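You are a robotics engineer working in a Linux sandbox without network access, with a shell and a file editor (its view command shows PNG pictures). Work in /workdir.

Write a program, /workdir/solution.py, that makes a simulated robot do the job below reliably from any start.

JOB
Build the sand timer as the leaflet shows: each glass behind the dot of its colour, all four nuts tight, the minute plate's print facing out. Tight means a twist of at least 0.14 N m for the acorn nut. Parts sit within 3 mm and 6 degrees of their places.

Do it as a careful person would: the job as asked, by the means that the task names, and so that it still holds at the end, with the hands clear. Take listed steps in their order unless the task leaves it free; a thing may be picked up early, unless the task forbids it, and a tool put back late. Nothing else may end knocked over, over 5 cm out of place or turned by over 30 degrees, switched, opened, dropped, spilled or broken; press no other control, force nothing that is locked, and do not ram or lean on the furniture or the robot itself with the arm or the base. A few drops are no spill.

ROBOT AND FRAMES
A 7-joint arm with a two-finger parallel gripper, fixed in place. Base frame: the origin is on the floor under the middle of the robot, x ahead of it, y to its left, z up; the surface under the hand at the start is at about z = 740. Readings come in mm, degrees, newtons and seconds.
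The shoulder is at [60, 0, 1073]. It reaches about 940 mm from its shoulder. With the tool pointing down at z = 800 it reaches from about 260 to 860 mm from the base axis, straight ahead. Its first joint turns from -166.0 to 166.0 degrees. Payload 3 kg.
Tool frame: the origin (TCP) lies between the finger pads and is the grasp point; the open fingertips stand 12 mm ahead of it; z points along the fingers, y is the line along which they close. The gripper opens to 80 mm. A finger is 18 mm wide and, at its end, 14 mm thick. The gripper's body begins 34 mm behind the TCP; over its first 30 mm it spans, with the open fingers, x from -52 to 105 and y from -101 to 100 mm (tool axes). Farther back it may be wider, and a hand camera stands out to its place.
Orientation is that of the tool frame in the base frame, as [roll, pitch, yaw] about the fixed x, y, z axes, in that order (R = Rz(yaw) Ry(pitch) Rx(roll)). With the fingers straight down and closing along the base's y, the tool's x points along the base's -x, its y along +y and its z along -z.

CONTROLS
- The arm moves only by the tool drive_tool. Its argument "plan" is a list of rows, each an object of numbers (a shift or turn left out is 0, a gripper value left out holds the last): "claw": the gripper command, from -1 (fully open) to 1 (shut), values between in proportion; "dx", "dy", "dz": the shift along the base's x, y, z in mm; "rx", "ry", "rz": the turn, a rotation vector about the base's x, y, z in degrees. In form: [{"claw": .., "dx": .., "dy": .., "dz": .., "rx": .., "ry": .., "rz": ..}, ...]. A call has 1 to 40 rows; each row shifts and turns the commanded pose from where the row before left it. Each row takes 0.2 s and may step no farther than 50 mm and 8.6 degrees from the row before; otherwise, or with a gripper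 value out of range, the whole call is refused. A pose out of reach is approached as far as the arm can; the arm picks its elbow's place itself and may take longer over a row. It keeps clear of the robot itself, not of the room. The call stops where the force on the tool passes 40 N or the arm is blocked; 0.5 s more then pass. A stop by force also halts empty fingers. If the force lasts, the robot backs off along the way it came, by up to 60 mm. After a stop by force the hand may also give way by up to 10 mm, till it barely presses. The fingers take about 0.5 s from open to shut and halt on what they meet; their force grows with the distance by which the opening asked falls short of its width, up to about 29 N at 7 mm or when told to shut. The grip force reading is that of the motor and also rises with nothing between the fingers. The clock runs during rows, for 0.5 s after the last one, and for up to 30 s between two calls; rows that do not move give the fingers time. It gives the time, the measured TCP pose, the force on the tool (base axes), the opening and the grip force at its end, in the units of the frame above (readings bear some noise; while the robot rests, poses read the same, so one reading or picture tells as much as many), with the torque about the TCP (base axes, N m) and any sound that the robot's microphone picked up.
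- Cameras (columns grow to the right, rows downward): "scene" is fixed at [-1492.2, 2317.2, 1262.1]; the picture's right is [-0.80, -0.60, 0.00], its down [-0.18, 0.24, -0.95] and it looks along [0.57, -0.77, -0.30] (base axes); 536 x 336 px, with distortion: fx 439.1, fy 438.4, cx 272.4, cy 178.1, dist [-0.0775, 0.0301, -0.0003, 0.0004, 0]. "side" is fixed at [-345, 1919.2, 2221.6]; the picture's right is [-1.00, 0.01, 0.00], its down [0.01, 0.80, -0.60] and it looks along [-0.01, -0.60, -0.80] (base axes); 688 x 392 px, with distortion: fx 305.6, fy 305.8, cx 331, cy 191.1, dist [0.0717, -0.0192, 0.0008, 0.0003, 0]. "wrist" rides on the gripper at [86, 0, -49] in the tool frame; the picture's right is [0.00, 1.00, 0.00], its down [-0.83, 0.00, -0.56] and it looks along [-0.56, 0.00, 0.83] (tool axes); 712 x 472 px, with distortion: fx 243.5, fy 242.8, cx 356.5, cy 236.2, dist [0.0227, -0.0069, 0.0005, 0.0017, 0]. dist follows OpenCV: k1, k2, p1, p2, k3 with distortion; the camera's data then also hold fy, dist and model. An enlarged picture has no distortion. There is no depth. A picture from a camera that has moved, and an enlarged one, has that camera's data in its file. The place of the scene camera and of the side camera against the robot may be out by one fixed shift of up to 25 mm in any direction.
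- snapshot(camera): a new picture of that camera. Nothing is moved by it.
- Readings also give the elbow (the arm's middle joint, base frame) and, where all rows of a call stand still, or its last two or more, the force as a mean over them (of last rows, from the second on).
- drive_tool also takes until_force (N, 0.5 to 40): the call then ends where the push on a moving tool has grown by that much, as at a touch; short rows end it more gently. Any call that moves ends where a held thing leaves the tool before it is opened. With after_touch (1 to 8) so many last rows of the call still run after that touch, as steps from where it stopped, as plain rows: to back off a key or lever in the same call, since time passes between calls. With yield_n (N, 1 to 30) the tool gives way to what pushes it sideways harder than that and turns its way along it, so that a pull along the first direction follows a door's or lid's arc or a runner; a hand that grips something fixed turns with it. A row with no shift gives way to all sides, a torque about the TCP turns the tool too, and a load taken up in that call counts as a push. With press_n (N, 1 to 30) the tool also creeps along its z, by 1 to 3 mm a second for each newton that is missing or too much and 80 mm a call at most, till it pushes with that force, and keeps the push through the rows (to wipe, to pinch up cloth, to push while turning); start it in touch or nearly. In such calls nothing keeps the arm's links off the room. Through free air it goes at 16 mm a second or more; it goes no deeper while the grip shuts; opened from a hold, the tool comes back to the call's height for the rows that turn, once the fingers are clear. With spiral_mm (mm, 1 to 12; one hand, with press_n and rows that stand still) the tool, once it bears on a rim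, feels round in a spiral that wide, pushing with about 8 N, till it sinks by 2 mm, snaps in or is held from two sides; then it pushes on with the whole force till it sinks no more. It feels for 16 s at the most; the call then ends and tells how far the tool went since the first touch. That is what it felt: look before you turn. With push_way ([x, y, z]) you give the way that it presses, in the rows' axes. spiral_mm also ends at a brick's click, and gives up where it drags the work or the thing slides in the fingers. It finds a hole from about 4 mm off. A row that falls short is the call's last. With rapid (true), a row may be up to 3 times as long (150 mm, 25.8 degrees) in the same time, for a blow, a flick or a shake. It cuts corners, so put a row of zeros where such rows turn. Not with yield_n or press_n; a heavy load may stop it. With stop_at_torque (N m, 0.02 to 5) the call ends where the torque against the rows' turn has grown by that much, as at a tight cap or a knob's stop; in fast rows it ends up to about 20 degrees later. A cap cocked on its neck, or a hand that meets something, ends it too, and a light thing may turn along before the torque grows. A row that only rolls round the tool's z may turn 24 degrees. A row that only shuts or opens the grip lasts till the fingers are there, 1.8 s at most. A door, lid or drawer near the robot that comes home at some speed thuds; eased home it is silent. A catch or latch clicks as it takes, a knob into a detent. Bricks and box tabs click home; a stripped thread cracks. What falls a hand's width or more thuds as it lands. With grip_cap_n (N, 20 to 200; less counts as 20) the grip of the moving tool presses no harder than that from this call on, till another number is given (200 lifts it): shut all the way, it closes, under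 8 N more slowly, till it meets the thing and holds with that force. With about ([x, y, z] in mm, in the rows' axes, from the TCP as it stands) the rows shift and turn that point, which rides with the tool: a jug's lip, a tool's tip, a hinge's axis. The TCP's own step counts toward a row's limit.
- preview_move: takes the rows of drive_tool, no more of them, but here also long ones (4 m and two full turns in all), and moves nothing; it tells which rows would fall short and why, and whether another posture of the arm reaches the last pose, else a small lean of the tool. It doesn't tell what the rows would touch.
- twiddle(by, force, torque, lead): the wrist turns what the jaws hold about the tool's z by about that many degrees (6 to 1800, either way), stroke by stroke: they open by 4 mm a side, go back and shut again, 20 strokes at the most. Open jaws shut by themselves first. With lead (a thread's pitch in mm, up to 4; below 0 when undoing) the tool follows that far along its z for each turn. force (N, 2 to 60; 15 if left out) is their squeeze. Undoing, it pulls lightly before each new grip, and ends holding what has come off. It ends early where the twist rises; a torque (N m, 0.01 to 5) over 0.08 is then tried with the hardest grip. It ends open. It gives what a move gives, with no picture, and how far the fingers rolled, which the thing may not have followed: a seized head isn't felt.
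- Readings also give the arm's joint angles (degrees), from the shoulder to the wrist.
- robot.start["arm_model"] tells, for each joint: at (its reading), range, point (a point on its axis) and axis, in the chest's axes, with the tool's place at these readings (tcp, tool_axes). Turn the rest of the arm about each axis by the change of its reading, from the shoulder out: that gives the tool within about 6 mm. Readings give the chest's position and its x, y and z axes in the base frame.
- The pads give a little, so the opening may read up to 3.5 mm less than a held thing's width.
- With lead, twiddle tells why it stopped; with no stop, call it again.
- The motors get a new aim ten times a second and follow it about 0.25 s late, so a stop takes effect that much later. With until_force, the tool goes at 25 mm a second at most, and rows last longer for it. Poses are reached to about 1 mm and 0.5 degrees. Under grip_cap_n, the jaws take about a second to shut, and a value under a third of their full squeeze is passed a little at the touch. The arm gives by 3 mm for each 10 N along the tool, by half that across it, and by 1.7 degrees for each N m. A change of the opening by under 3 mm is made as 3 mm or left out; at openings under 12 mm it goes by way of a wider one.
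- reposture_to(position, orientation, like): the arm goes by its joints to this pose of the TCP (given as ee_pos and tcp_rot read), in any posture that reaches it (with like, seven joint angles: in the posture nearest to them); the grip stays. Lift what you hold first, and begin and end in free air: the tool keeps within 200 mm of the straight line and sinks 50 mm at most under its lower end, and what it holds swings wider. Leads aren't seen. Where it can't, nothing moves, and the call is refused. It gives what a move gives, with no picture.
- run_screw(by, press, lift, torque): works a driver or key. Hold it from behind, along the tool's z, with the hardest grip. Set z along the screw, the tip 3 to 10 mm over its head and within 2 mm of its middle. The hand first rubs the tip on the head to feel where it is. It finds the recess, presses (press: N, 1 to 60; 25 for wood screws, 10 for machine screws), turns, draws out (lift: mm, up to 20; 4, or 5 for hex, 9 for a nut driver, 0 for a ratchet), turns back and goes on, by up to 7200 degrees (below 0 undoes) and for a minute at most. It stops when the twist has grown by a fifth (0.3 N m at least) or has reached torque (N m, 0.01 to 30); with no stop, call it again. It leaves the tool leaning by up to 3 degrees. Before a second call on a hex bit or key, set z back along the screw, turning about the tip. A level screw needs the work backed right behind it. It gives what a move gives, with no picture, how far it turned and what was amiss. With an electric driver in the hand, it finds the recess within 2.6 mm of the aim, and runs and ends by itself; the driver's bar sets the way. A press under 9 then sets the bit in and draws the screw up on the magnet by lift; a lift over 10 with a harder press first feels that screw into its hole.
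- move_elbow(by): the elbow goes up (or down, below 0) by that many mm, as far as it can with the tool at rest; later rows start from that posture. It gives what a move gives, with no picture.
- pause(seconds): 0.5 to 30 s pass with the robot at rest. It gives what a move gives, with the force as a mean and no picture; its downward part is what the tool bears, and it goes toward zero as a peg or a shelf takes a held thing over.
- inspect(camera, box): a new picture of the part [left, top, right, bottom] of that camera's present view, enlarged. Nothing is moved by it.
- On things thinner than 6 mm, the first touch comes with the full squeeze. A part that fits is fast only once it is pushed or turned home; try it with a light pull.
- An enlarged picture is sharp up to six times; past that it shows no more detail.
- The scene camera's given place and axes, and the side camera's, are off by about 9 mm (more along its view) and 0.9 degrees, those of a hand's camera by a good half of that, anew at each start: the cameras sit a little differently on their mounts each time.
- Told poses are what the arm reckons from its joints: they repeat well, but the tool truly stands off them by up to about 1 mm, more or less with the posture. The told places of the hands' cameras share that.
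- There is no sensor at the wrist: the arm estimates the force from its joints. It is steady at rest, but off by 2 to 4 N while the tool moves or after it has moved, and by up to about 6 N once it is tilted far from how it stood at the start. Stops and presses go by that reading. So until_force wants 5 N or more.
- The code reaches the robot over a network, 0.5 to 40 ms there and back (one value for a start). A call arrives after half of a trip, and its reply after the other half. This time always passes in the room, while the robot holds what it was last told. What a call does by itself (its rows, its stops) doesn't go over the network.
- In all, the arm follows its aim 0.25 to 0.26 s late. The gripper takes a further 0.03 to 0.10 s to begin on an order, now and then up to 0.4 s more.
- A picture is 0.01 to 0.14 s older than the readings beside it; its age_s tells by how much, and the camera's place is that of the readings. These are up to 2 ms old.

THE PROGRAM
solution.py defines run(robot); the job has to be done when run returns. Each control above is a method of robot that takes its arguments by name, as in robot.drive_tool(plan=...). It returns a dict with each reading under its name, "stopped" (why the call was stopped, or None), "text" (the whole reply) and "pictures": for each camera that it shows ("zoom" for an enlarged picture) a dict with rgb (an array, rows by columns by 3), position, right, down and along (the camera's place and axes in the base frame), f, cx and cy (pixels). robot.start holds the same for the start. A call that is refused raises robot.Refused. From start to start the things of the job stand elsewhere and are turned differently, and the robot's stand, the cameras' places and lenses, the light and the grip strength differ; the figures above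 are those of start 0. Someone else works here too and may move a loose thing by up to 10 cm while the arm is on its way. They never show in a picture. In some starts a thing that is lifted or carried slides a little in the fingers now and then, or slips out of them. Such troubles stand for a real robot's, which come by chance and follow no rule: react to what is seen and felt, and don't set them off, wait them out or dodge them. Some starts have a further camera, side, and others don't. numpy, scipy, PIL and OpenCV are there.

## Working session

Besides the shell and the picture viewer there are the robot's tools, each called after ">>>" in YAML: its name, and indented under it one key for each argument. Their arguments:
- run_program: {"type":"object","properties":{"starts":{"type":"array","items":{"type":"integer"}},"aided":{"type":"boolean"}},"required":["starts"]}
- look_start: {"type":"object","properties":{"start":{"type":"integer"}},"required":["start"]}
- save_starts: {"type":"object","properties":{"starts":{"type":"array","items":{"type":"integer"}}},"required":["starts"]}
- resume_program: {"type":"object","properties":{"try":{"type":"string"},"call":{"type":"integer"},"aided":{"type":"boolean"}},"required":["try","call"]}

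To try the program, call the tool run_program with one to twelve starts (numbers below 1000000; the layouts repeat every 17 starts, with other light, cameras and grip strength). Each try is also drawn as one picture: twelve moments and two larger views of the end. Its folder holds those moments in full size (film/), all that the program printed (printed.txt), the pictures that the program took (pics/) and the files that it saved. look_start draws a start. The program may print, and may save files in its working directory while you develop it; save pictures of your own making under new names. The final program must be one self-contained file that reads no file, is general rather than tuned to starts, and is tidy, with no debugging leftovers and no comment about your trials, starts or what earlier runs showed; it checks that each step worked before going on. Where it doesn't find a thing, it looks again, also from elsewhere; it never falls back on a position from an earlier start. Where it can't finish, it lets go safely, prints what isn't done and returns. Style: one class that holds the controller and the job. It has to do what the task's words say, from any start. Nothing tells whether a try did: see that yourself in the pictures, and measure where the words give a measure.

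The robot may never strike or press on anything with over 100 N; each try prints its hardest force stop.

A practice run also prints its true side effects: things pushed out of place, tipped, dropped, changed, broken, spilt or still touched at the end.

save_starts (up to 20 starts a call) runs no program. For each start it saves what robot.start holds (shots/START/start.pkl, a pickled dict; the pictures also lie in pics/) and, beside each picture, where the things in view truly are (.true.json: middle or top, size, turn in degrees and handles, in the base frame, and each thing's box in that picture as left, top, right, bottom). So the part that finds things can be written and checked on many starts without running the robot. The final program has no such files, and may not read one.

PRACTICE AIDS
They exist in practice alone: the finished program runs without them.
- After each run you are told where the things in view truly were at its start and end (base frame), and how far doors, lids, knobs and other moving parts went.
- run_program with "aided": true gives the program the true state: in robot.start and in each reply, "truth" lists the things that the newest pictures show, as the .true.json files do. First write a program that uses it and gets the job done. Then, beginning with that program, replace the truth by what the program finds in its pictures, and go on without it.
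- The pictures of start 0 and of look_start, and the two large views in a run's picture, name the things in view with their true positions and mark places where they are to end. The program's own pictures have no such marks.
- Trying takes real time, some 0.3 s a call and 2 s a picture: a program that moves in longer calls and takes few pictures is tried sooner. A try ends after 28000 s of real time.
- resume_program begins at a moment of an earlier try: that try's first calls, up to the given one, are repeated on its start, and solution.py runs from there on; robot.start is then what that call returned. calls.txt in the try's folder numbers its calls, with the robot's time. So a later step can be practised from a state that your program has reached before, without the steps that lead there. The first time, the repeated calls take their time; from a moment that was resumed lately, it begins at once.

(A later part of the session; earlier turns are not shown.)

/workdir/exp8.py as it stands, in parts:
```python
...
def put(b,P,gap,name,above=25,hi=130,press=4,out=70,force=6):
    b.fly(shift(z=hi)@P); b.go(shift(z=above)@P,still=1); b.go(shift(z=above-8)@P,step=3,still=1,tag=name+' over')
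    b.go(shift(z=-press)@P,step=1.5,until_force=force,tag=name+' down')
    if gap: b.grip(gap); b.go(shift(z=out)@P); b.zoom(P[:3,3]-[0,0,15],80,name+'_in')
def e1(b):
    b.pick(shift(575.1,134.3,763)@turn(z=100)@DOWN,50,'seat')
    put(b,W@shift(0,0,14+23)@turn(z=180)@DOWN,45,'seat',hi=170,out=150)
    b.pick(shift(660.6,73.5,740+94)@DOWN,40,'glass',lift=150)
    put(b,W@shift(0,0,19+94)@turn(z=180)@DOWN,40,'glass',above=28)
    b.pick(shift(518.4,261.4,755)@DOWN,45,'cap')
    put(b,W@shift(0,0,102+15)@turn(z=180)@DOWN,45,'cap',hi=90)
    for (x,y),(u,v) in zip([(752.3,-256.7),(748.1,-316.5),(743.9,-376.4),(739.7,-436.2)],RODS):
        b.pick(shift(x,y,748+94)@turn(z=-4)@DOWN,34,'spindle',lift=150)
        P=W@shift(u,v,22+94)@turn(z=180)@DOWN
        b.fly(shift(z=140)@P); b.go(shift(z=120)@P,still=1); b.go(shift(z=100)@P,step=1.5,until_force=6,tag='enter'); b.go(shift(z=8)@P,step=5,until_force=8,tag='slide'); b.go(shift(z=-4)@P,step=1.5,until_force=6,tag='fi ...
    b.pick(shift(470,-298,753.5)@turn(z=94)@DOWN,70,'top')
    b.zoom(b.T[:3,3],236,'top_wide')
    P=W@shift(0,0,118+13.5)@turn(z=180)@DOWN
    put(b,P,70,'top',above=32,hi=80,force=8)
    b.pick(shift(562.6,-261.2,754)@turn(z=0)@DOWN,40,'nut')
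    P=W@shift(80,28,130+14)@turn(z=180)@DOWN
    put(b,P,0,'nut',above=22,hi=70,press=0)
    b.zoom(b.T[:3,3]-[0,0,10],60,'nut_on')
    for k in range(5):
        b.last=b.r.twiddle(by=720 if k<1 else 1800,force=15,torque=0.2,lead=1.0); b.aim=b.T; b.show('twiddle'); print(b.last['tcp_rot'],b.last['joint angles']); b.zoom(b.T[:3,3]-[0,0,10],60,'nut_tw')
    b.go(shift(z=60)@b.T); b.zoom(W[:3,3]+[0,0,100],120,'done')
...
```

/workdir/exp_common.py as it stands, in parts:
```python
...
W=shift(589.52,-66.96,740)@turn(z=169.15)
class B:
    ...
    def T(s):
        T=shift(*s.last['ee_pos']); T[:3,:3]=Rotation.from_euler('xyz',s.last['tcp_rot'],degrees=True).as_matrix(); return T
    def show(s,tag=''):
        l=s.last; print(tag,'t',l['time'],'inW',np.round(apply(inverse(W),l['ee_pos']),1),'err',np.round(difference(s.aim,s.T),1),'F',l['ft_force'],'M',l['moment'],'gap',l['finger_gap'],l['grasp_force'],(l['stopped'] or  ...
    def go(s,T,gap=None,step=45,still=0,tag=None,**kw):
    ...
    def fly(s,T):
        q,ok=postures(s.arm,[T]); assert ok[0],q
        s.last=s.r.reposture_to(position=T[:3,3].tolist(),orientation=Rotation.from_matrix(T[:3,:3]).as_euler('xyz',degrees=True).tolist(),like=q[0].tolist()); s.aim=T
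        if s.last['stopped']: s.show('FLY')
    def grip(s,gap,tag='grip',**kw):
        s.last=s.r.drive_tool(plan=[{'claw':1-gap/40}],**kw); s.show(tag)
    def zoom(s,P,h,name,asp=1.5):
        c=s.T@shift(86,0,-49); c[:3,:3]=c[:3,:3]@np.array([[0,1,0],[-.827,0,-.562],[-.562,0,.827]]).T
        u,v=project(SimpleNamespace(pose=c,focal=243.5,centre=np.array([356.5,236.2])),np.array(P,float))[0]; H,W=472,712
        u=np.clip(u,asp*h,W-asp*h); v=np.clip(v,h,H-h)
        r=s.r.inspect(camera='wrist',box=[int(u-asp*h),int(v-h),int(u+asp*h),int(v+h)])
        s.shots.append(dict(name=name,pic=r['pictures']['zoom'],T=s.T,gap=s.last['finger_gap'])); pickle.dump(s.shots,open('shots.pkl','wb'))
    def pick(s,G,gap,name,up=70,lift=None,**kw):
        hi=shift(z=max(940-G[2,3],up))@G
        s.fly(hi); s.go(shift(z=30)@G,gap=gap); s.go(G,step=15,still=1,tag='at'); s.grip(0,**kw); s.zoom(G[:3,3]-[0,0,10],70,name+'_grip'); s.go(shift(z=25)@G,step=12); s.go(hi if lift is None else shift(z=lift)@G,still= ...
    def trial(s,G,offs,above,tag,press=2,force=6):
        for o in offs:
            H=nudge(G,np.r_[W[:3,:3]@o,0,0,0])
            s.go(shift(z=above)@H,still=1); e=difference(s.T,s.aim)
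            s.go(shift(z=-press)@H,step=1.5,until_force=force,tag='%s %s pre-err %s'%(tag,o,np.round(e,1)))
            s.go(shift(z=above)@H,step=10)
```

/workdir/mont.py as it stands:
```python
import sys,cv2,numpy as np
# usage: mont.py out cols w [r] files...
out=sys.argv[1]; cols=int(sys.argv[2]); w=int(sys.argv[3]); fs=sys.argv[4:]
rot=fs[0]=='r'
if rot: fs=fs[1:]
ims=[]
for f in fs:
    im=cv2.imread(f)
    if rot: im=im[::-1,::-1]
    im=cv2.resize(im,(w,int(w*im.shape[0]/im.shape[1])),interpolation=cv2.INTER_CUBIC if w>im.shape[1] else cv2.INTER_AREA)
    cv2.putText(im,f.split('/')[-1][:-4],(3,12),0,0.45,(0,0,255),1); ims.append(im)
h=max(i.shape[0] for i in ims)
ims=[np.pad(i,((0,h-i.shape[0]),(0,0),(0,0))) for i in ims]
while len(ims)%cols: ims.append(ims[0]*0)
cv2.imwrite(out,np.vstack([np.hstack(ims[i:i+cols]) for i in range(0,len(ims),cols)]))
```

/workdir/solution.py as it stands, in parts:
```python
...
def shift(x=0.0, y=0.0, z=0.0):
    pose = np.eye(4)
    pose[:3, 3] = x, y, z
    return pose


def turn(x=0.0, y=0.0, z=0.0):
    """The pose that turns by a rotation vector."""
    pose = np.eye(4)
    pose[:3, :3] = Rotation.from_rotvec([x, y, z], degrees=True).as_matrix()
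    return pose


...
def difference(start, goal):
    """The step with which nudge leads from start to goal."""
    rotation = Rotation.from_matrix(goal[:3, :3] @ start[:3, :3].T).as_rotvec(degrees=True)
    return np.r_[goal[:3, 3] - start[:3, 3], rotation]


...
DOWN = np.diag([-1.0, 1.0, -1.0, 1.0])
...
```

View /workdir/v/a.png

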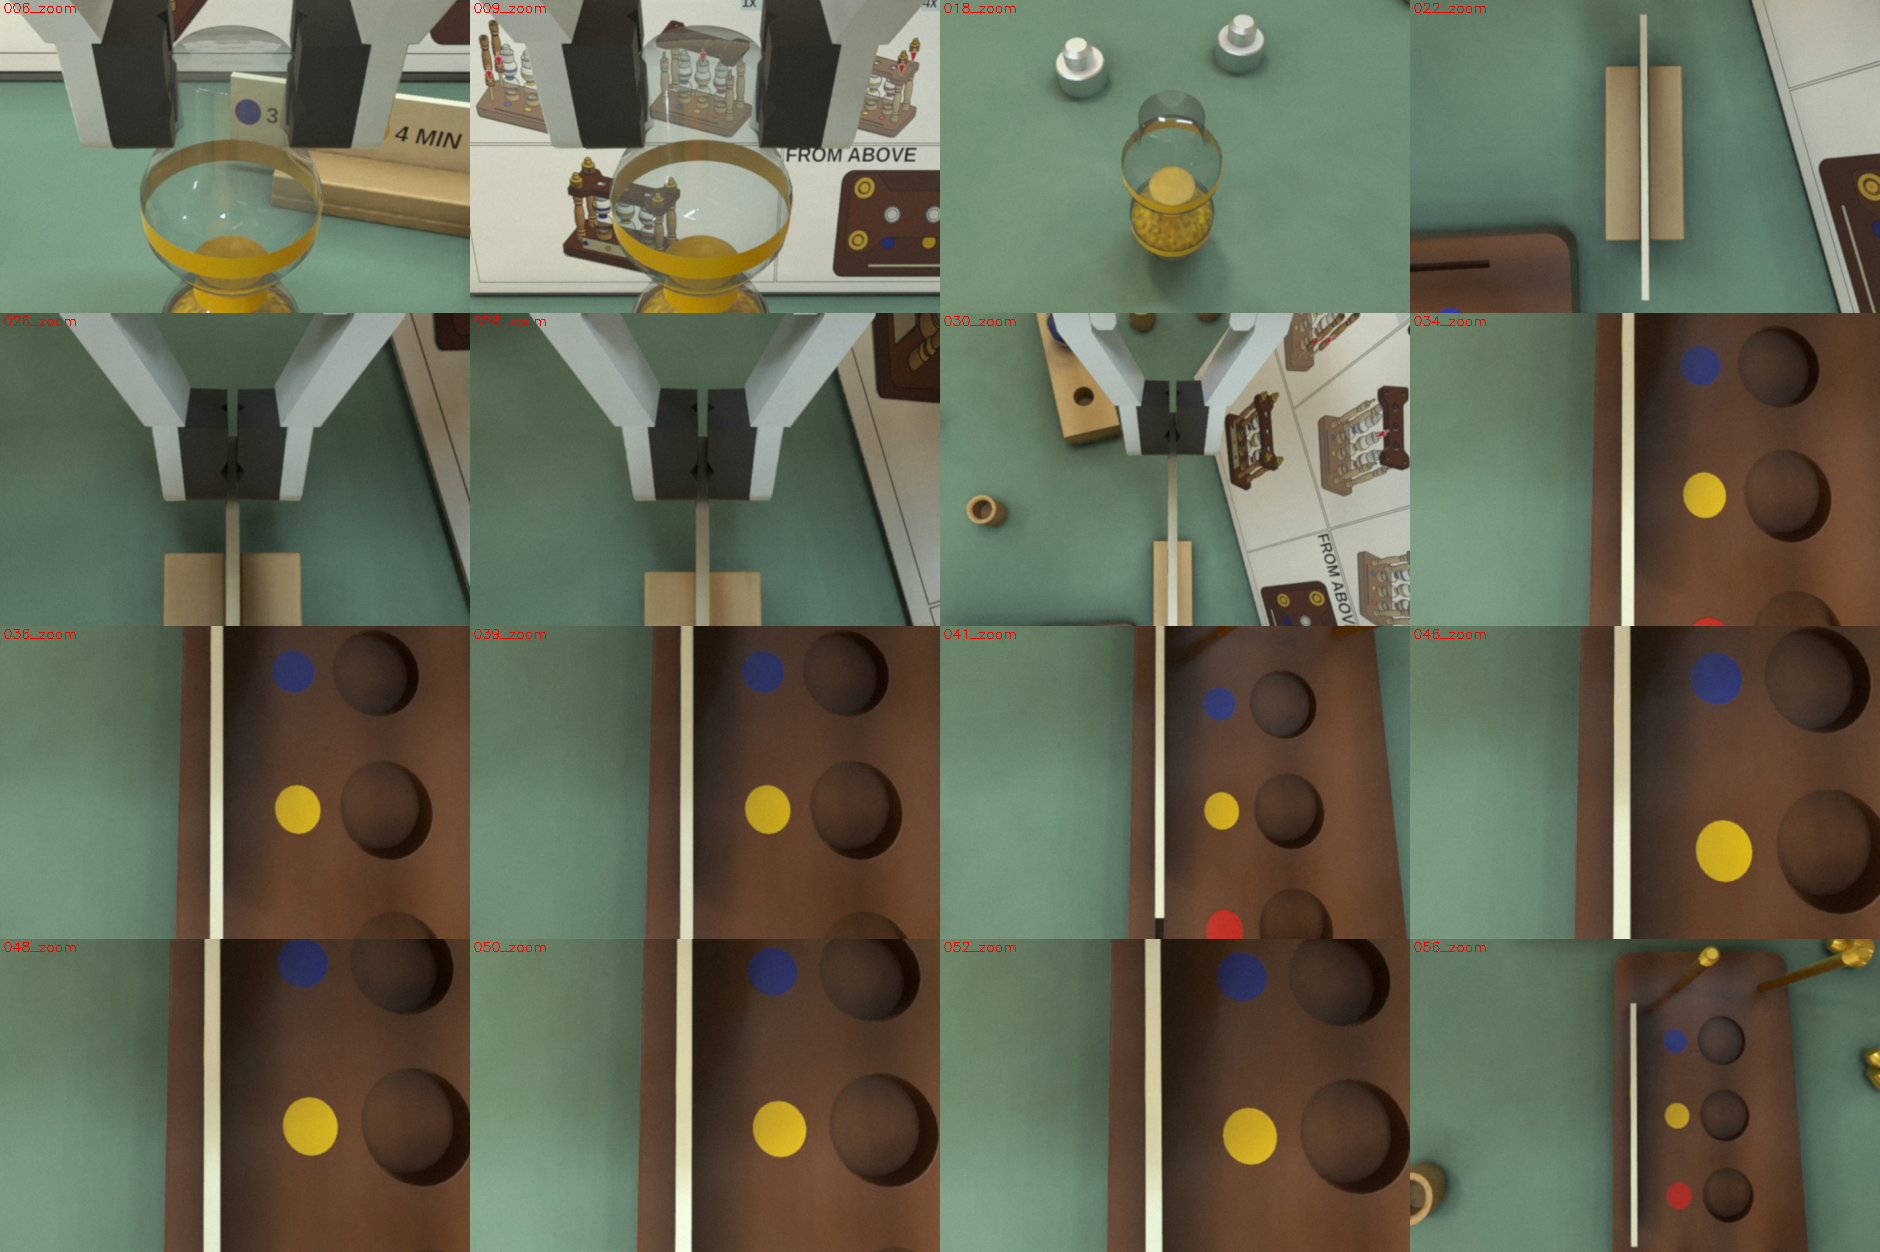

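View /workdir/v/b.png

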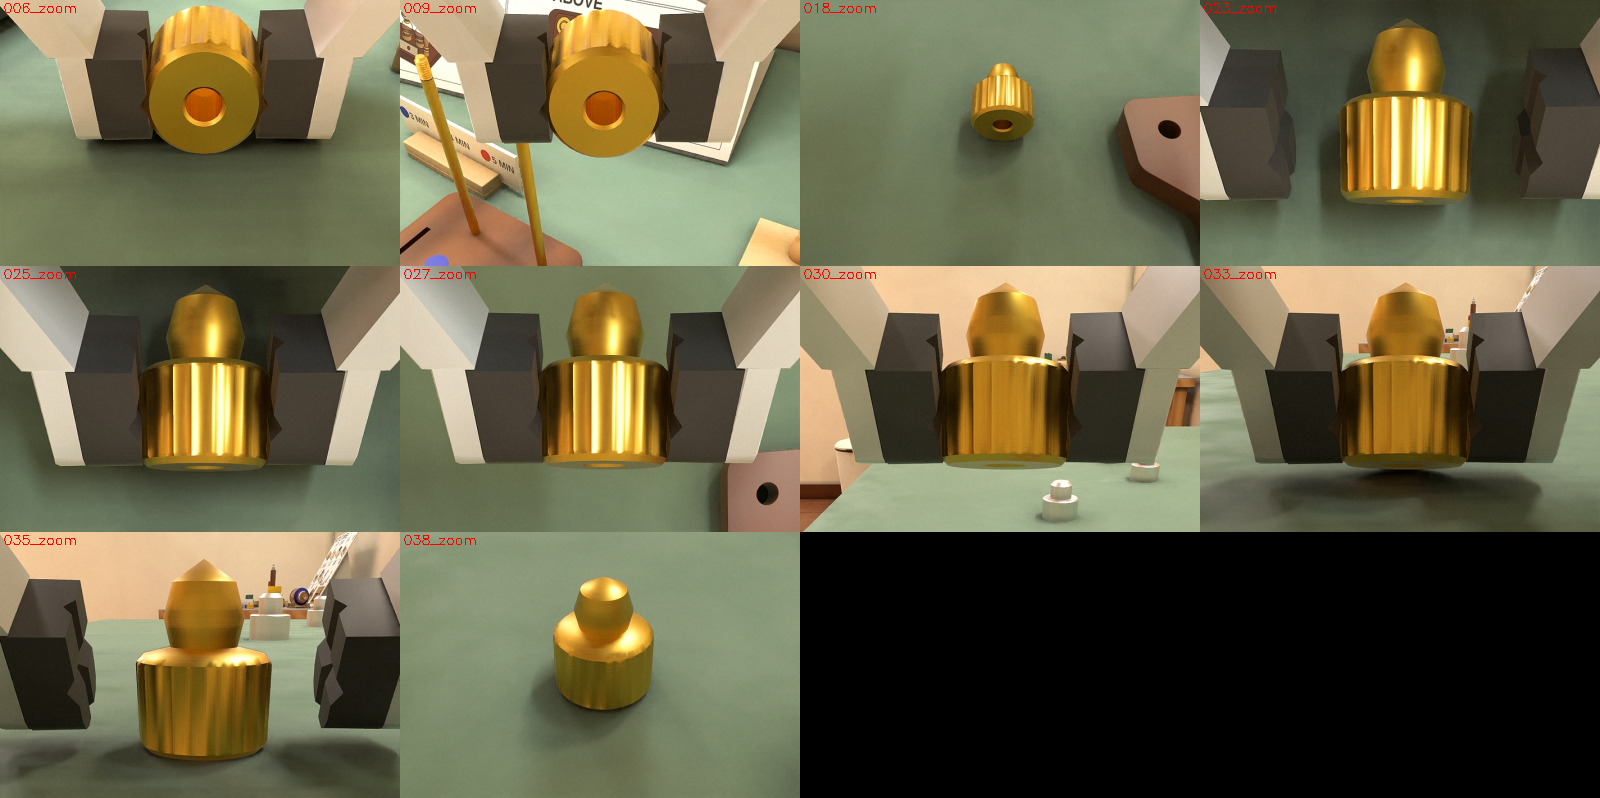

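```bash
cd /workdir && tail -3 runs/009_start0/calls.txt | cut -c1-200; cat > exp9.py <<'E'
def run(robot):
    b=B(robot)
    b.pick(shift(470,-298,753.5)@turn(z=94)@DOWN,70,'top')
    b.zoom(b.T[:3,3],236,'top_wide')
    P=W@shift(0,0,118+13.5)@turn(z=180)@DOWN
    b.fly(shift(z=80)@P); b.go(shift(z=25)@P,still=1); b.zoom(b.T[:3,3],236,'top_over')
    put(b,P,70,'top',above=32,hi=80,force=8)
    b.pick(shift(562.6,-261.2,754)@turn(z=0)@DOWN,40,'nut')
    P=W@shift(80,28,130+14)@turn(z=180)@DOWN
    b.fly(shift(z=70)@P); b.go(shift(z=12)@P,still=1); b.zoom(b.T[:3,3]-[0,0,10],60,'nut_over')
    b.trial(P,[(2.5,0,0),(0,1.5,0),(0,1,0),(0,0,0)],12,'nut',press=0,force=5)
    b.go(P,step=1,until_force=5,tag='on')
    b.zoom(b.T[:3,3]-[0,0,10],60,'nut_on')
    for k in range(4):
        b.last=b.r.twiddle(by=720 if k<1 else 1800,force=15,torque=0.2,lead=1.0); b.aim=b.T; b.show('twiddle'); print(b.last['tcp_rot'],b.last['joint angles']); b.zoom(b.T[:3,3]-[0,0,10],60,'nut_tw')
    b.go(shift(z=60)@b.T); b.zoom(W[:3,3]+[0,0,100],120,'done')
E
sed -n '1,/^def e1/p' exp8.py | head -n -1 >> exp_common.py; sed -i "s/and not x.startswith('joints allow')/and not x.startswith(('joints allow','stopped in','stops so'))/" exp_common.py; cat src/[abcde]_*.py exp_common.py exp9.py > solution.py
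```

```text
88 122.3 s drive_tool
89 123.2 s drive_tool
90 124.3 s drive_tool
```

>>> resume_program:
  try: "runs/009_start0"
  call: 90

```text
start 0: the program ran to its end; ended at 392 s after 54 calls; force stops 0; side effects: none; picture: runs/010_start0/film.png
truly, at the start (base frame, mm): timer base middle [591.0, -55.0, 808.0], turned 169.0 degrees; cork seat middle [575.0, 134.0, 750.0], turned 59.0 degrees; blue sand glass middle [705.0, 300.0, 793.0], turned 90.0 degrees; steel cap middle [424.0, 133.0, 753.0], turned -48.0 degrees; cork seat middle [870.0, 317.0, 750.0], turned 102.0 degrees; yellow sand glass middle [660.0, 74.0, 787.0], turned 147.0 degrees; steel cap middle [518.0, 261.0, 753.0], turned -25.0 degrees; cork seat middle [791.0, 323.0, 750.0], turned 147.0 degrees; red sand glass middle [705.0, 370.0, 793.0], turned 90.0 degrees; steel cap middle [498.0, 351.0, 753.0], turned -31.0 degrees; spindle middle [752.0, -257.0, 796.0], turned 86.0 degrees; spindle middle [748.0, -317.0, 796.0], turned 86.0 degrees; spindle middle [744.0, -376.0, 796.0], turned 86.0 degrees; spindle middle [740.0, -436.0, 796.0], turned 86.0 degrees; timer top middle [470.0, -298.0, 746.0], turned 94.0 degrees; minute plate middle [750.0, 11.0, 761.0], turned -104.0 degrees
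truly, at the end (base frame, mm): timer base middle [589.0, -57.0, 808.0], turned 168.0 degrees; blue sand glass middle [705.0, 300.0, 793.0], turned 90.0 degrees; steel cap middle [424.0, 133.0, 753.0], turned -48.0 degrees; cork seat middle [870.0, 317.0, 750.0], turned 102.0 degrees; yellow sand glass middle [587.0, -68.0, 807.0], turned 135.0 degrees; steel cap middle [587.0, -69.0, 856.0], turned -36.0 degrees; cork seat middle [791.0, 323.0, 750.0], turned 147.0 degrees; red sand glass middle [705.0, 370.0, 793.0], turned 90.0 degrees; spindle middle [671.0, -59.0, 810.0], turned 77.0 degrees; spindle middle [659.0, -113.0, 810.0], turned 78.0 degrees; spindle middle [515.0, -25.0, 810.0], turned 78.0 degrees; spindle middle [740.0, -436.0, 796.0], turned 86.0 degrees; timer top middle [587.0, -69.0, 865.0], turned -12.0 degrees; minute plate middle [750.0, 11.0, 761.0], turned -104.0 degrees; acorn nut middle [594.0, -179.0, 750.0], turned 113.0 degrees; acorn nut middle [678.0, -178.0, 750.0], turned 147.0 degrees
03, 0.05, -0.01] gap 70.5 0.0  []
at t 155.1 inW [-10.3 195.7  13.7] err [ 0.2  0.1 -0.3 -0.1  0.  -0.1] F [0.2, -0.5, 0.1] M [0.11, 0.05, -0.11] gap 40.5 0.1  []
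grip t 156.1 inW [-10.3 195.6  13.5] err [ 0.2  0.2 -0.5 -0.1  0.  -0.1] F [0.2, -0.6, 0.0] M [0.03, 0.07, -0.07] gap 21.1 29.2  []
lifted t 158.8 inW [-10.1 196.1 199.6] err [-0.1 -0.3 -0.4 -0.1  0.  -0.1] F [0.2, 0.1, -0.5] M [-0.06, 0.22, -0.03] gap 21.1 29.5  []
nut (2.5, 0, 0) pre-err [-0.1 -0.3  0.3  0.   0.2 -0.2] t 164.1 inW [ 82.2  27.7 149.2] err [ 0.4  0.2  5.2  0.1 -0.2  0.3] F [0.2, 0.4, -1.4] M [-0.1, 0.12, -0.03] gap 20.5 28.4 stopped in row 6: the force on the tool  []
nut (0, 1.5, 0) pre-err [ 0.9 -0.1  1.2  0.3 -0.5  0.2] t 166.9 inW [ 82.1  30.5 152.5] err [-2.3 -0.6  8.5 -0.2  0.  -0.2] F [-2.4, -0.6, -4.5] M [-0.02, -0.03, -0.08] gap 20.5 29.1 stopped in row 3: the force on the tool  []
nut (0, 1, 0) pre-err [-0.6  0.2  0.   0.  -0.3  0. ] t 169.9 inW [ 79.4  29.  154.7] err [ 0.6 -0.1 10.7 -0.2  0.1 -0. ] F [-3.4, -2.2, -4.0] M [0.13, 0.14, -0.02] gap 20.5 28.4 stopped in row 3: the force on the tool  []
nut (0, 0, 0) pre-err [-0.7 -0.4  0.7 -0.2 -0.3  0.1] t 172.7 inW [ 80.4  28.1 154. ] err [-0.4  0.  10.   0.2  0.2  0. ] F [-4.9, 0.6, -2.7] M [-0.22, 0.01, 0.03] gap 20.5 28.9 stopped in row 2: the force on the tool  []
on t 174.6 inW [ 80.8  27.9 153.3] err [-0.8  0.3  9.3 -0.1 -0.3 -0. ] F [-4.3, -1.7, -2.6] M [-0.07, -0.01, -0.16] gap 20.5 29.3 stopped in row 3: the force on the tool  []
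twiddle t 221.3 inW [ 80.7  29.  150.1] err [0. 0. 0. 0. 0. 0.] F [-0.3, -0.4, -0.9] M [-0.02, 0.12, -0.05] gap 32.7 0.0  ['fingers rolled: 720.0', 'strokes: 6']
[-179.7, 0.4, 169.2] [-8.6, 2.5, -1.6, 146.9, -0.5, 30.2, 1.0]
twiddle t 289.9 inW [ 81.7  28.7 147.5] err [0. 0. 0. 0. 0. 0.] F [-0.3, -1.2, 0.2] M [0.01, 0.07, -0.24] gap 32.7 0.1  ['fingers rolled: 1180.0', 'strokes: 8']
[179.5, 0.3, 68.8] [-2.3, 2.8, -7.7, 147.2, -0.1, 29.7, 101.2]
twiddle t 357.7 inW [ 82.1  28.9 144.4] err [0. 0. 0. 0. 0. 0.] F [0.2, -0.7, -0.6] M [-0.07, 0.1, -0.04] gap 32.7 0.0  ['fingers rolled: 1070.0', 'strokes: 7']
[-179.7, 0.6, 78.6] [-1.2, 3.4, -8.8, 146.8, -0.1, 30.1, 91.5]
twiddle t 390.8 inW [ 82.5  29.  143.4] err [0. 0. 0. 0. 0. 0.] F [-1.0, -0.1, -0.4] M [0.04, 0.08, -0.1] gap 32.7 0.0 the twist at the wrist rose to the torqu ['fingers rolled: 293.0', 'strokes: 4', 'stopped: the twist at the wrist rose to the torque asked for']
[-179.6, 0.0, 175.1] [-5.4, 3.4, -4.7, 147.1, -0.2, 29.6, -5.0]
```

```bash
cd /workdir && head -9 runs/010_start0/printed.txt | cut -c1-200; tail -12 runs/010_start0/calls.txt | tr '\n' ';'; python mont.py v/a.png 4 470 r $(ls runs/010_start0/pics/*_zoom.png | tail -14)
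```

```text
at t 130.8 inW [ 74.  249.5  13.5] err [-0.1 -0.1  0.   0.2 -0.1  0.1] F [-0.4, -0.4, 0.3] M [0.14, 0.09, -0.08] gap 69.9 0.0  []
grip t 132.2 inW [ 74.1 249.4  13.7] err [-0.2  0.   0.2  0.2  0.1  0.1] F [-0.5, -0.3, 0.7] M [0.14, 0.17, 0.06] gap 49.6 29.1  []
lifted t 134.9 inW [ 74.4 249.6 199.7] err [-0.5 -0.1 -0.3  0.1  0.1  0.1] F [0.5, -1.0, -1.1] M [0.02, 0.17, -0.18] gap 49.6 29.1  []
top over t 143.4 inW [-2.000e-01  1.000e-01  1.552e+02] err [ 0.2 -0.1 -0.3  0.1 -0.  -0.1] F [1.6, 0.2, -0.7] M [-0.09, 0.27, 0.05] gap 49.6 29.3  []
top down t 147.8 inW [ -0.5   0.2 131.7] err [ 0.5 -0.3  4.2 -0.1 -0.3 -0.1] F [1.1, -0.2, 0.6] M [-0.03, 0.08, -0.03] gap 49.6 29.3 stopped in row 19: the force on the tool []
grip t 148.7 inW [ -0.4   0.3 131.7] err [-0.1  0.   0.   0.   0.   0. ] F [1.0, -0.4, -0.1] M [-0.03, 0.05, -0.01] gap 70.5 0.0  []
at t 155.1 inW [-10.3 195.7  13.7] err [ 0.2  0.1 -0.3 -0.1  0.  -0.1] F [0.2, -0.5, 0.1] M [0.11, 0.05, -0.11] gap 40.5 0.1  []
grip t 156.1 inW [-10.3 195.6  13.5] err [ 0.2  0.2 -0.5 -0.1  0.  -0.1] F [0.2, -0.6, 0.0] M [0.03, 0.07, -0.07] gap 21.1 29.2  []
lifted t 158.8 inW [-10.1 196.1 199.6] err [-0.1 -0.3 -0.4 -0.1  0.  -0.1] F [0.2, 0.1, -0.5] M [-0.06, 0.22, -0.03] gap 21.1 29.5  []
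133 174.6 s drive_tool;134 174.6 s inspect;135 221.3 s twiddle;136 221.3 s inspect;137 289.9 s twiddle;138 290.0 s inspect;139 357.7 s twiddle;140 357.7 s inspect;141 390.8 s twiddle;142 390.9 s inspect;143 391.8 s drive_tool;144 391.8 s inspect;
```

View /workdir/v/a.png

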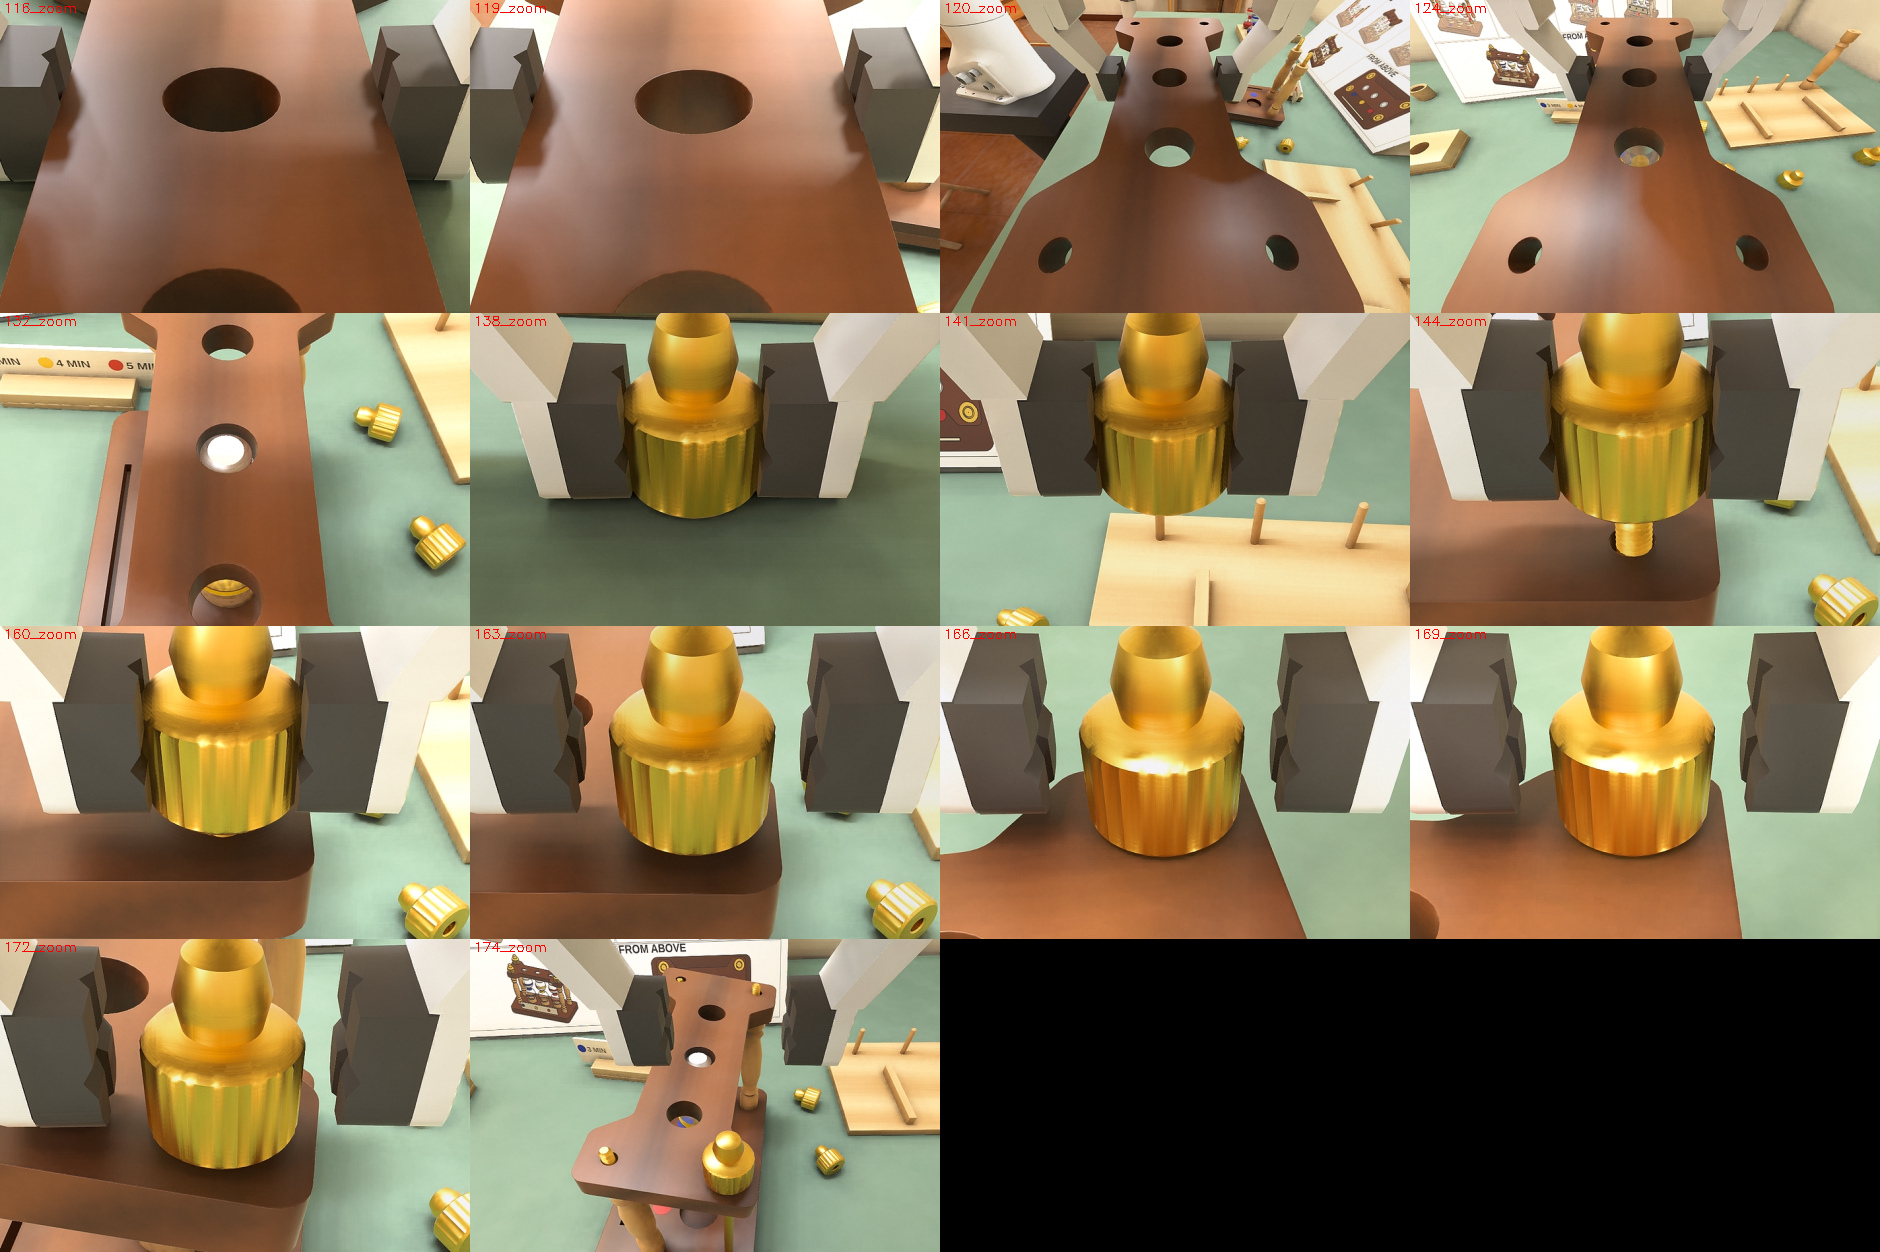

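View /workdir/runs/010_start0/film.png

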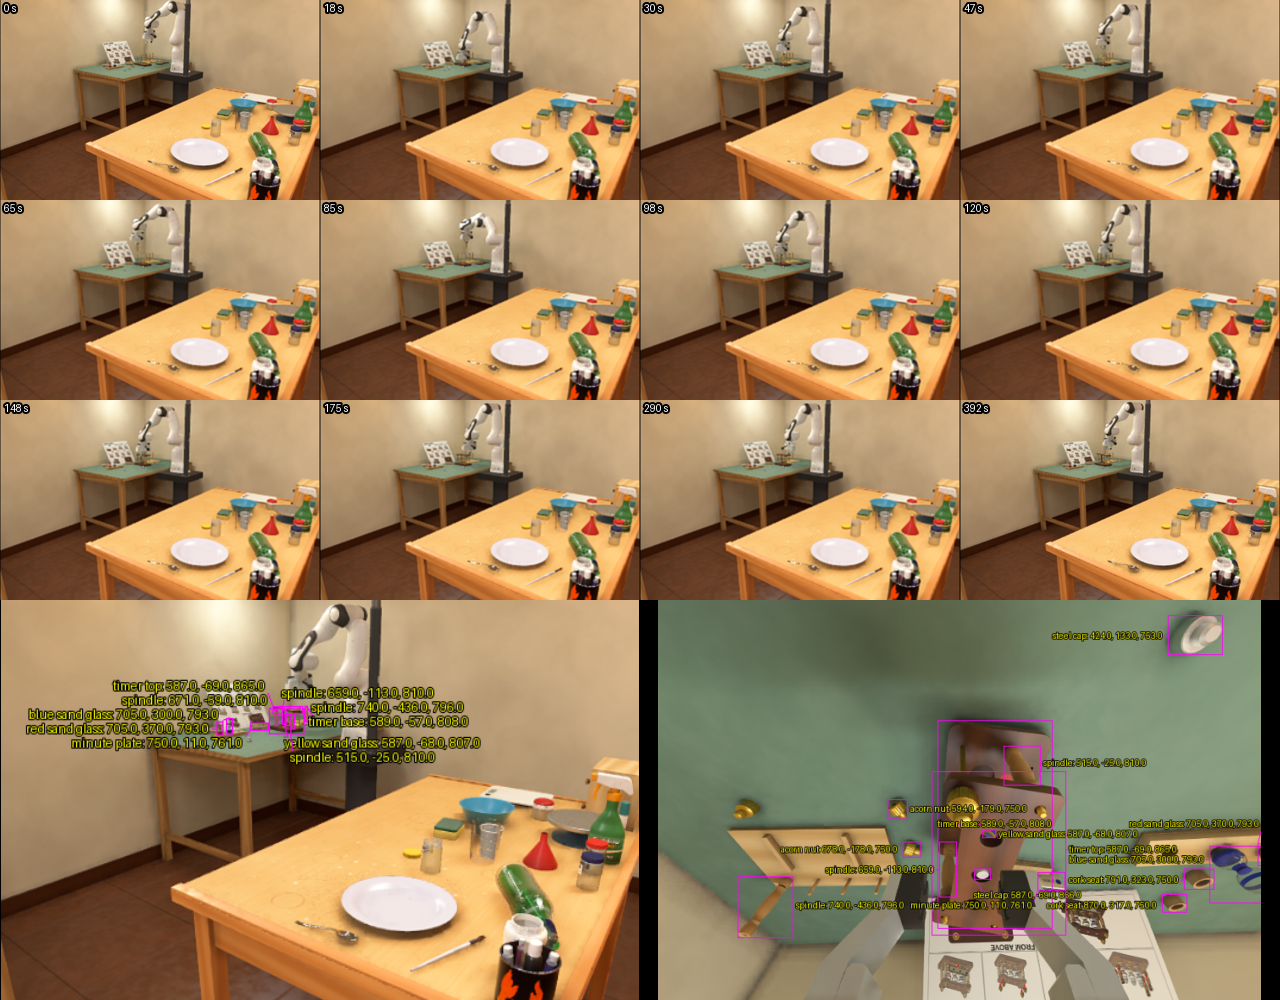

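```bash
cd /workdir && sed -n 104,118p runs/010_start0/calls.txt | tr '\n' ';'; cat > exp10.py <<'E'
def run(robot):
    b=B(robot)
    def nut():
        r=b.r.inspect(camera='wrist',box=[200,40,512,248])
        return [t for t in r.get('truth',[]) if 'nut' in t['name'] and t['centre'][2]>800]
    b.pick(shift(562.6,-261.2,754)@turn(z=0)@DOWN,40,'nut')
    P=W@shift(80,-28,130+14)@turn(z=180)@DOWN
    b.fly(shift(z=70)@P); b.go(shift(z=12)@P,still=1)
    b.go(P,step=1,until_force=5,tag='on'); print(nut())
    b.go(shift(z=2)@b.T,step=1,still=2,tag='pull')
    b.go(P,step=1,until_force=5,tag='on')
    for k in range(4):
        b.last=b.r.twiddle(by=1800,force=15,torque=0.06,lead=1.0); b.aim=b.T; b.show('twiddle'); print(b.last['tcp_rot'],b.last['joint angles'],nut())
        if b.last['stopped']: break
    b.zoom(b.T[:3,3]-[0,0,10],60,'nut_tw')
    j=b.last['joint angles'][6]
    b.go(b.T@turn(z=-j-100),still=1); print(b.last['joint angles'])
    b.grip(0); T=b.T
    for k in range(1,45):
        b.go(T@turn(z=4*k),still=2); n=nut()
        print(4*k,round(-difference(T,b.T)[5],1),b.last['moment'],b.last['ft_force'],n and n[0]['yaw'],[x for x in b.last['text'].split('\n') if 'sound' in x or 'crack' in x])
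        if k==12: b.grip(34); b.grip(0)
    b.grip(34); b.go(shift(z=60)@b.T); b.zoom(W[:3,3]+[0,0,100],120,'done')
E
cat src/[abcde]_*.py exp_common.py exp10.py > solution.py
```

```text
104 142.1 s drive_tool;105 143.4 s drive_tool;106 147.8 s drive_tool;107 148.7 s drive_tool;108 149.7 s drive_tool;109 149.7 s inspect;110 151.9 s reposture_to;111 154.0 s drive_tool;112 155.1 s drive_tool;113 156.1 s drive_tool;114 156.1 s inspect;115 157.3 s drive_tool;116 158.8 s drive_tool;117 158.8 s inspect;118 160.2 s reposture_to;
```

>>> resume_program:
  try: "runs/010_start0"
  call: 108
  aided: true

```text
start 0: the program ran to its end; ended at 431 s after 116 calls; force stops 0; side effects: none; picture: runs/011_start0/film.png
truly, at the start (base frame, mm): timer base middle [591.0, -55.0, 808.0], turned 169.0 degrees; cork seat middle [575.0, 134.0, 750.0], turned 59.0 degrees; blue sand glass middle [705.0, 300.0, 793.0], turned 90.0 degrees; steel cap middle [424.0, 133.0, 753.0], turned -48.0 degrees; cork seat middle [870.0, 317.0, 750.0], turned 102.0 degrees; yellow sand glass middle [660.0, 74.0, 787.0], turned 147.0 degrees; steel cap middle [518.0, 261.0, 753.0], turned -25.0 degrees; cork seat middle [791.0, 323.0, 750.0], turned 147.0 degrees; red sand glass middle [705.0, 370.0, 793.0], turned 90.0 degrees; steel cap middle [498.0, 351.0, 753.0], turned -31.0 degrees; spindle middle [752.0, -257.0, 796.0], turned 86.0 degrees; spindle middle [748.0, -317.0, 796.0], turned 86.0 degrees; spindle middle [744.0, -376.0, 796.0], turned 86.0 degrees; spindle middle [740.0, -436.0, 796.0], turned 86.0 degrees; timer top middle [470.0, -298.0, 746.0], turned 94.0 degrees; minute plate middle [750.0, 11.0, 761.0], turned -104.0 degrees
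truly, at the end (base frame, mm): timer base middle [590.0, -55.0, 808.0], turned 169.0 degrees; cork seat middle [588.0, -66.0, 764.0], turned -51.0 degrees; blue sand glass middle [705.0, 300.0, 793.0], turned 90.0 degrees; cork seat middle [870.0, 317.0, 750.0], turned 102.0 degrees; yellow sand glass middle [588.0, -66.0, 807.0], turned 136.0 degrees; steel cap middle [588.0, -66.0, 856.0], turned -35.0 degrees; cork seat middle [791.0, 323.0, 750.0], turned 147.0 degrees; red sand glass middle [705.0, 370.0, 793.0], turned 90.0 degrees; spindle middle [672.0, -54.0, 810.0], turned 80.0 degrees; spindle middle [661.0, -109.0, 810.0], turned 80.0 degrees; spindle middle [515.0, -24.0, 810.0], turned 79.0 degrees; spindle middle [740.0, -436.0, 796.0], turned 86.0 degrees; timer top middle [588.0, -67.0, 864.0], turned -11.0 degrees; minute plate middle [750.0, 11.0, 761.0], turned -104.0 degrees; acorn nut middle [515.0, -24.0, 884.0], turned -154.0 degrees; acorn nut middle [573.0, -400.0, 754.0], turned 84.0 degrees
06, 0.22, -0.06] [0.9, -1.6, -0.7] [] []
24 23.6 [0.07, 0.12, 0.12] [-1.3, -1.0, 0.2] [] []
28 27.5 [-0.04, 0.17, 0.18] [0.1, -0.3, -1.2] [] []
32 31.7 [-0.32, -0.09, 0.25] [0.1, 0.6, -0.6] [] []
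36 35.6 [0.0, -0.12, 0.26] [-1.0, -0.3, -0.1] [] []
40 39.7 [-0.03, -0.17, 0.29] [-1.4, 0.5, 0.8] [] []
44 43.6 [-0.24, 0.09, 0.16] [0.2, -0.3, -0.5] [] []
48 48.1 [-0.1, 0.07, 0.06] [0.0, 0.3, -0.8] [] []
grip t 390.4 inW [ 81.4 -27.6 144. ] err [-0.1  0.2 -0.1 -0.2 -0.2 -0.1] F [0.0, 0.3, -0.9] M [-0.03, 0.12, -0.13] gap 34.4 0.1  []
grip t 391.4 inW [ 81.4 -27.6 144. ] err [-0.1  0.2 -0.1 -0.2 -0.2 -0.1] F [0.4, 0.3, -0.7] M [-0.08, 0.16, -0.12] gap 21.5 29.1  []
52 51.9 [-0.25, 0.05, 0.13] [0.3, -0.4, -0.2] [] []
56 56.0 [-0.11, 0.12, -0.08] [1.0, -0.7, -0.9] [] []
60 60.0 [0.02, 0.16, -0.1] [0.9, -0.4, -0.7] [] []
64 64.1 [0.02, 0.22, -0.13] [-1.3, 0.2, -1.3] [] []
68 67.9 [-0.13, 0.07, -0.03] [0.1, 0.2, -1.0] [] []
72 71.7 [0.08, 0.05, 0.19] [2.7, 0.8, -1.1] [] []
76 75.7 [-0.03, 0.16, 0.02] [2.2, 1.0, 0.4] [] []
80 79.9 [0.06, -0.11, 0.16] [-1.2, -0.2, -0.2] [] []
84 83.8 [0.12, 0.07, 0.09] [-0.7, -0.7, -0.8] [] []
88 87.9 [-0.25, 0.1, 0.21] [-0.5, 0.1, -0.9] [] []
92 91.8 [-0.1, 0.08, -0.07] [0.2, -0.6, -1.4] [] []
96 96.1 [-0.14, -0.03, -0.09] [-0.9, -0.7, -0.8] [] []
100 100.0 [-0.1, 0.08, -0.16] [-0.7, -0.8, -0.5] [] []
104 103.9 [-0.11, 0.14, -0.03] [1.0, -0.8, -0.9] [] []
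108 107.6 [0.09, 0.01, 0.38] [-0.2, -1.2, 0.8] [] []
112 111.7 [-0.21, 0.2, 0.25] [-0.2, 0.1, -1.0] [] []
116 115.5 [-0.09, 0.0, 0.34] [-0.6, 0.5, -1.1] [] []
120 119.6 [0.05, 0.08, 0.13] [-0.2, -1.1, -0.8] [] []
124 123.8 [0.13, 0.05, -0.07] [-0.4, -1.4, -0.9] [] []
128 128.1 [0.04, 0.06, 0.14] [-0.3, -0.8, -1.3] [] []
132 132.0 [-0.01, 0.19, -0.08] [-0.6, -0.7, -0.1] [] []
136 136.2 [-0.05, 0.18, -0.04] [0.5, -0.1, 0.2] [] []
140 140.1 [0.04, 0.37, 0.09] [0.7, -0.8, 0.0] [] []
144 143.7 [-0.02, -0.23, 0.27] [0.5, -0.2, -1.2] [] []
148 147.6 [-0.17, 0.39, 0.2] [0.5, -1.2, -1.2] [] []
152 151.6 [-0.07, 0.45, 0.09] [1.9, -0.1, -0.9] [] []
156 156.0 [-0.01, 0.23, 0.01] [0.6, -0.2, -1.1] [] []
160 159.8 [-0.05, 0.42, 0.02] [0.6, 0.2, 0.2] [] []
164 164.0 [0.16, 0.01, 0.06] [0.3, -1.1, -0.8] [] []
168 168.1 [-0.15, 0.25, -0.13] [-1.3, -0.3, 0.9] [] []
172 171.9 [0.13, 0.02, -0.16] [-0.8, -0.5, -0.9] [] []
176 176.1 [-0.1, 0.2, -0.06] [1.2, 0.2, -0.4] [] []
grip t 430.0 inW [ 81.4 -27.6 144.2] err [-0.1  0.2  0.1 -0.   0.1 -0.1] F [-0.1, -0.3, -0.7] M [-0.12, 0.1, -0.01] gap 33.6 0.1  []
```

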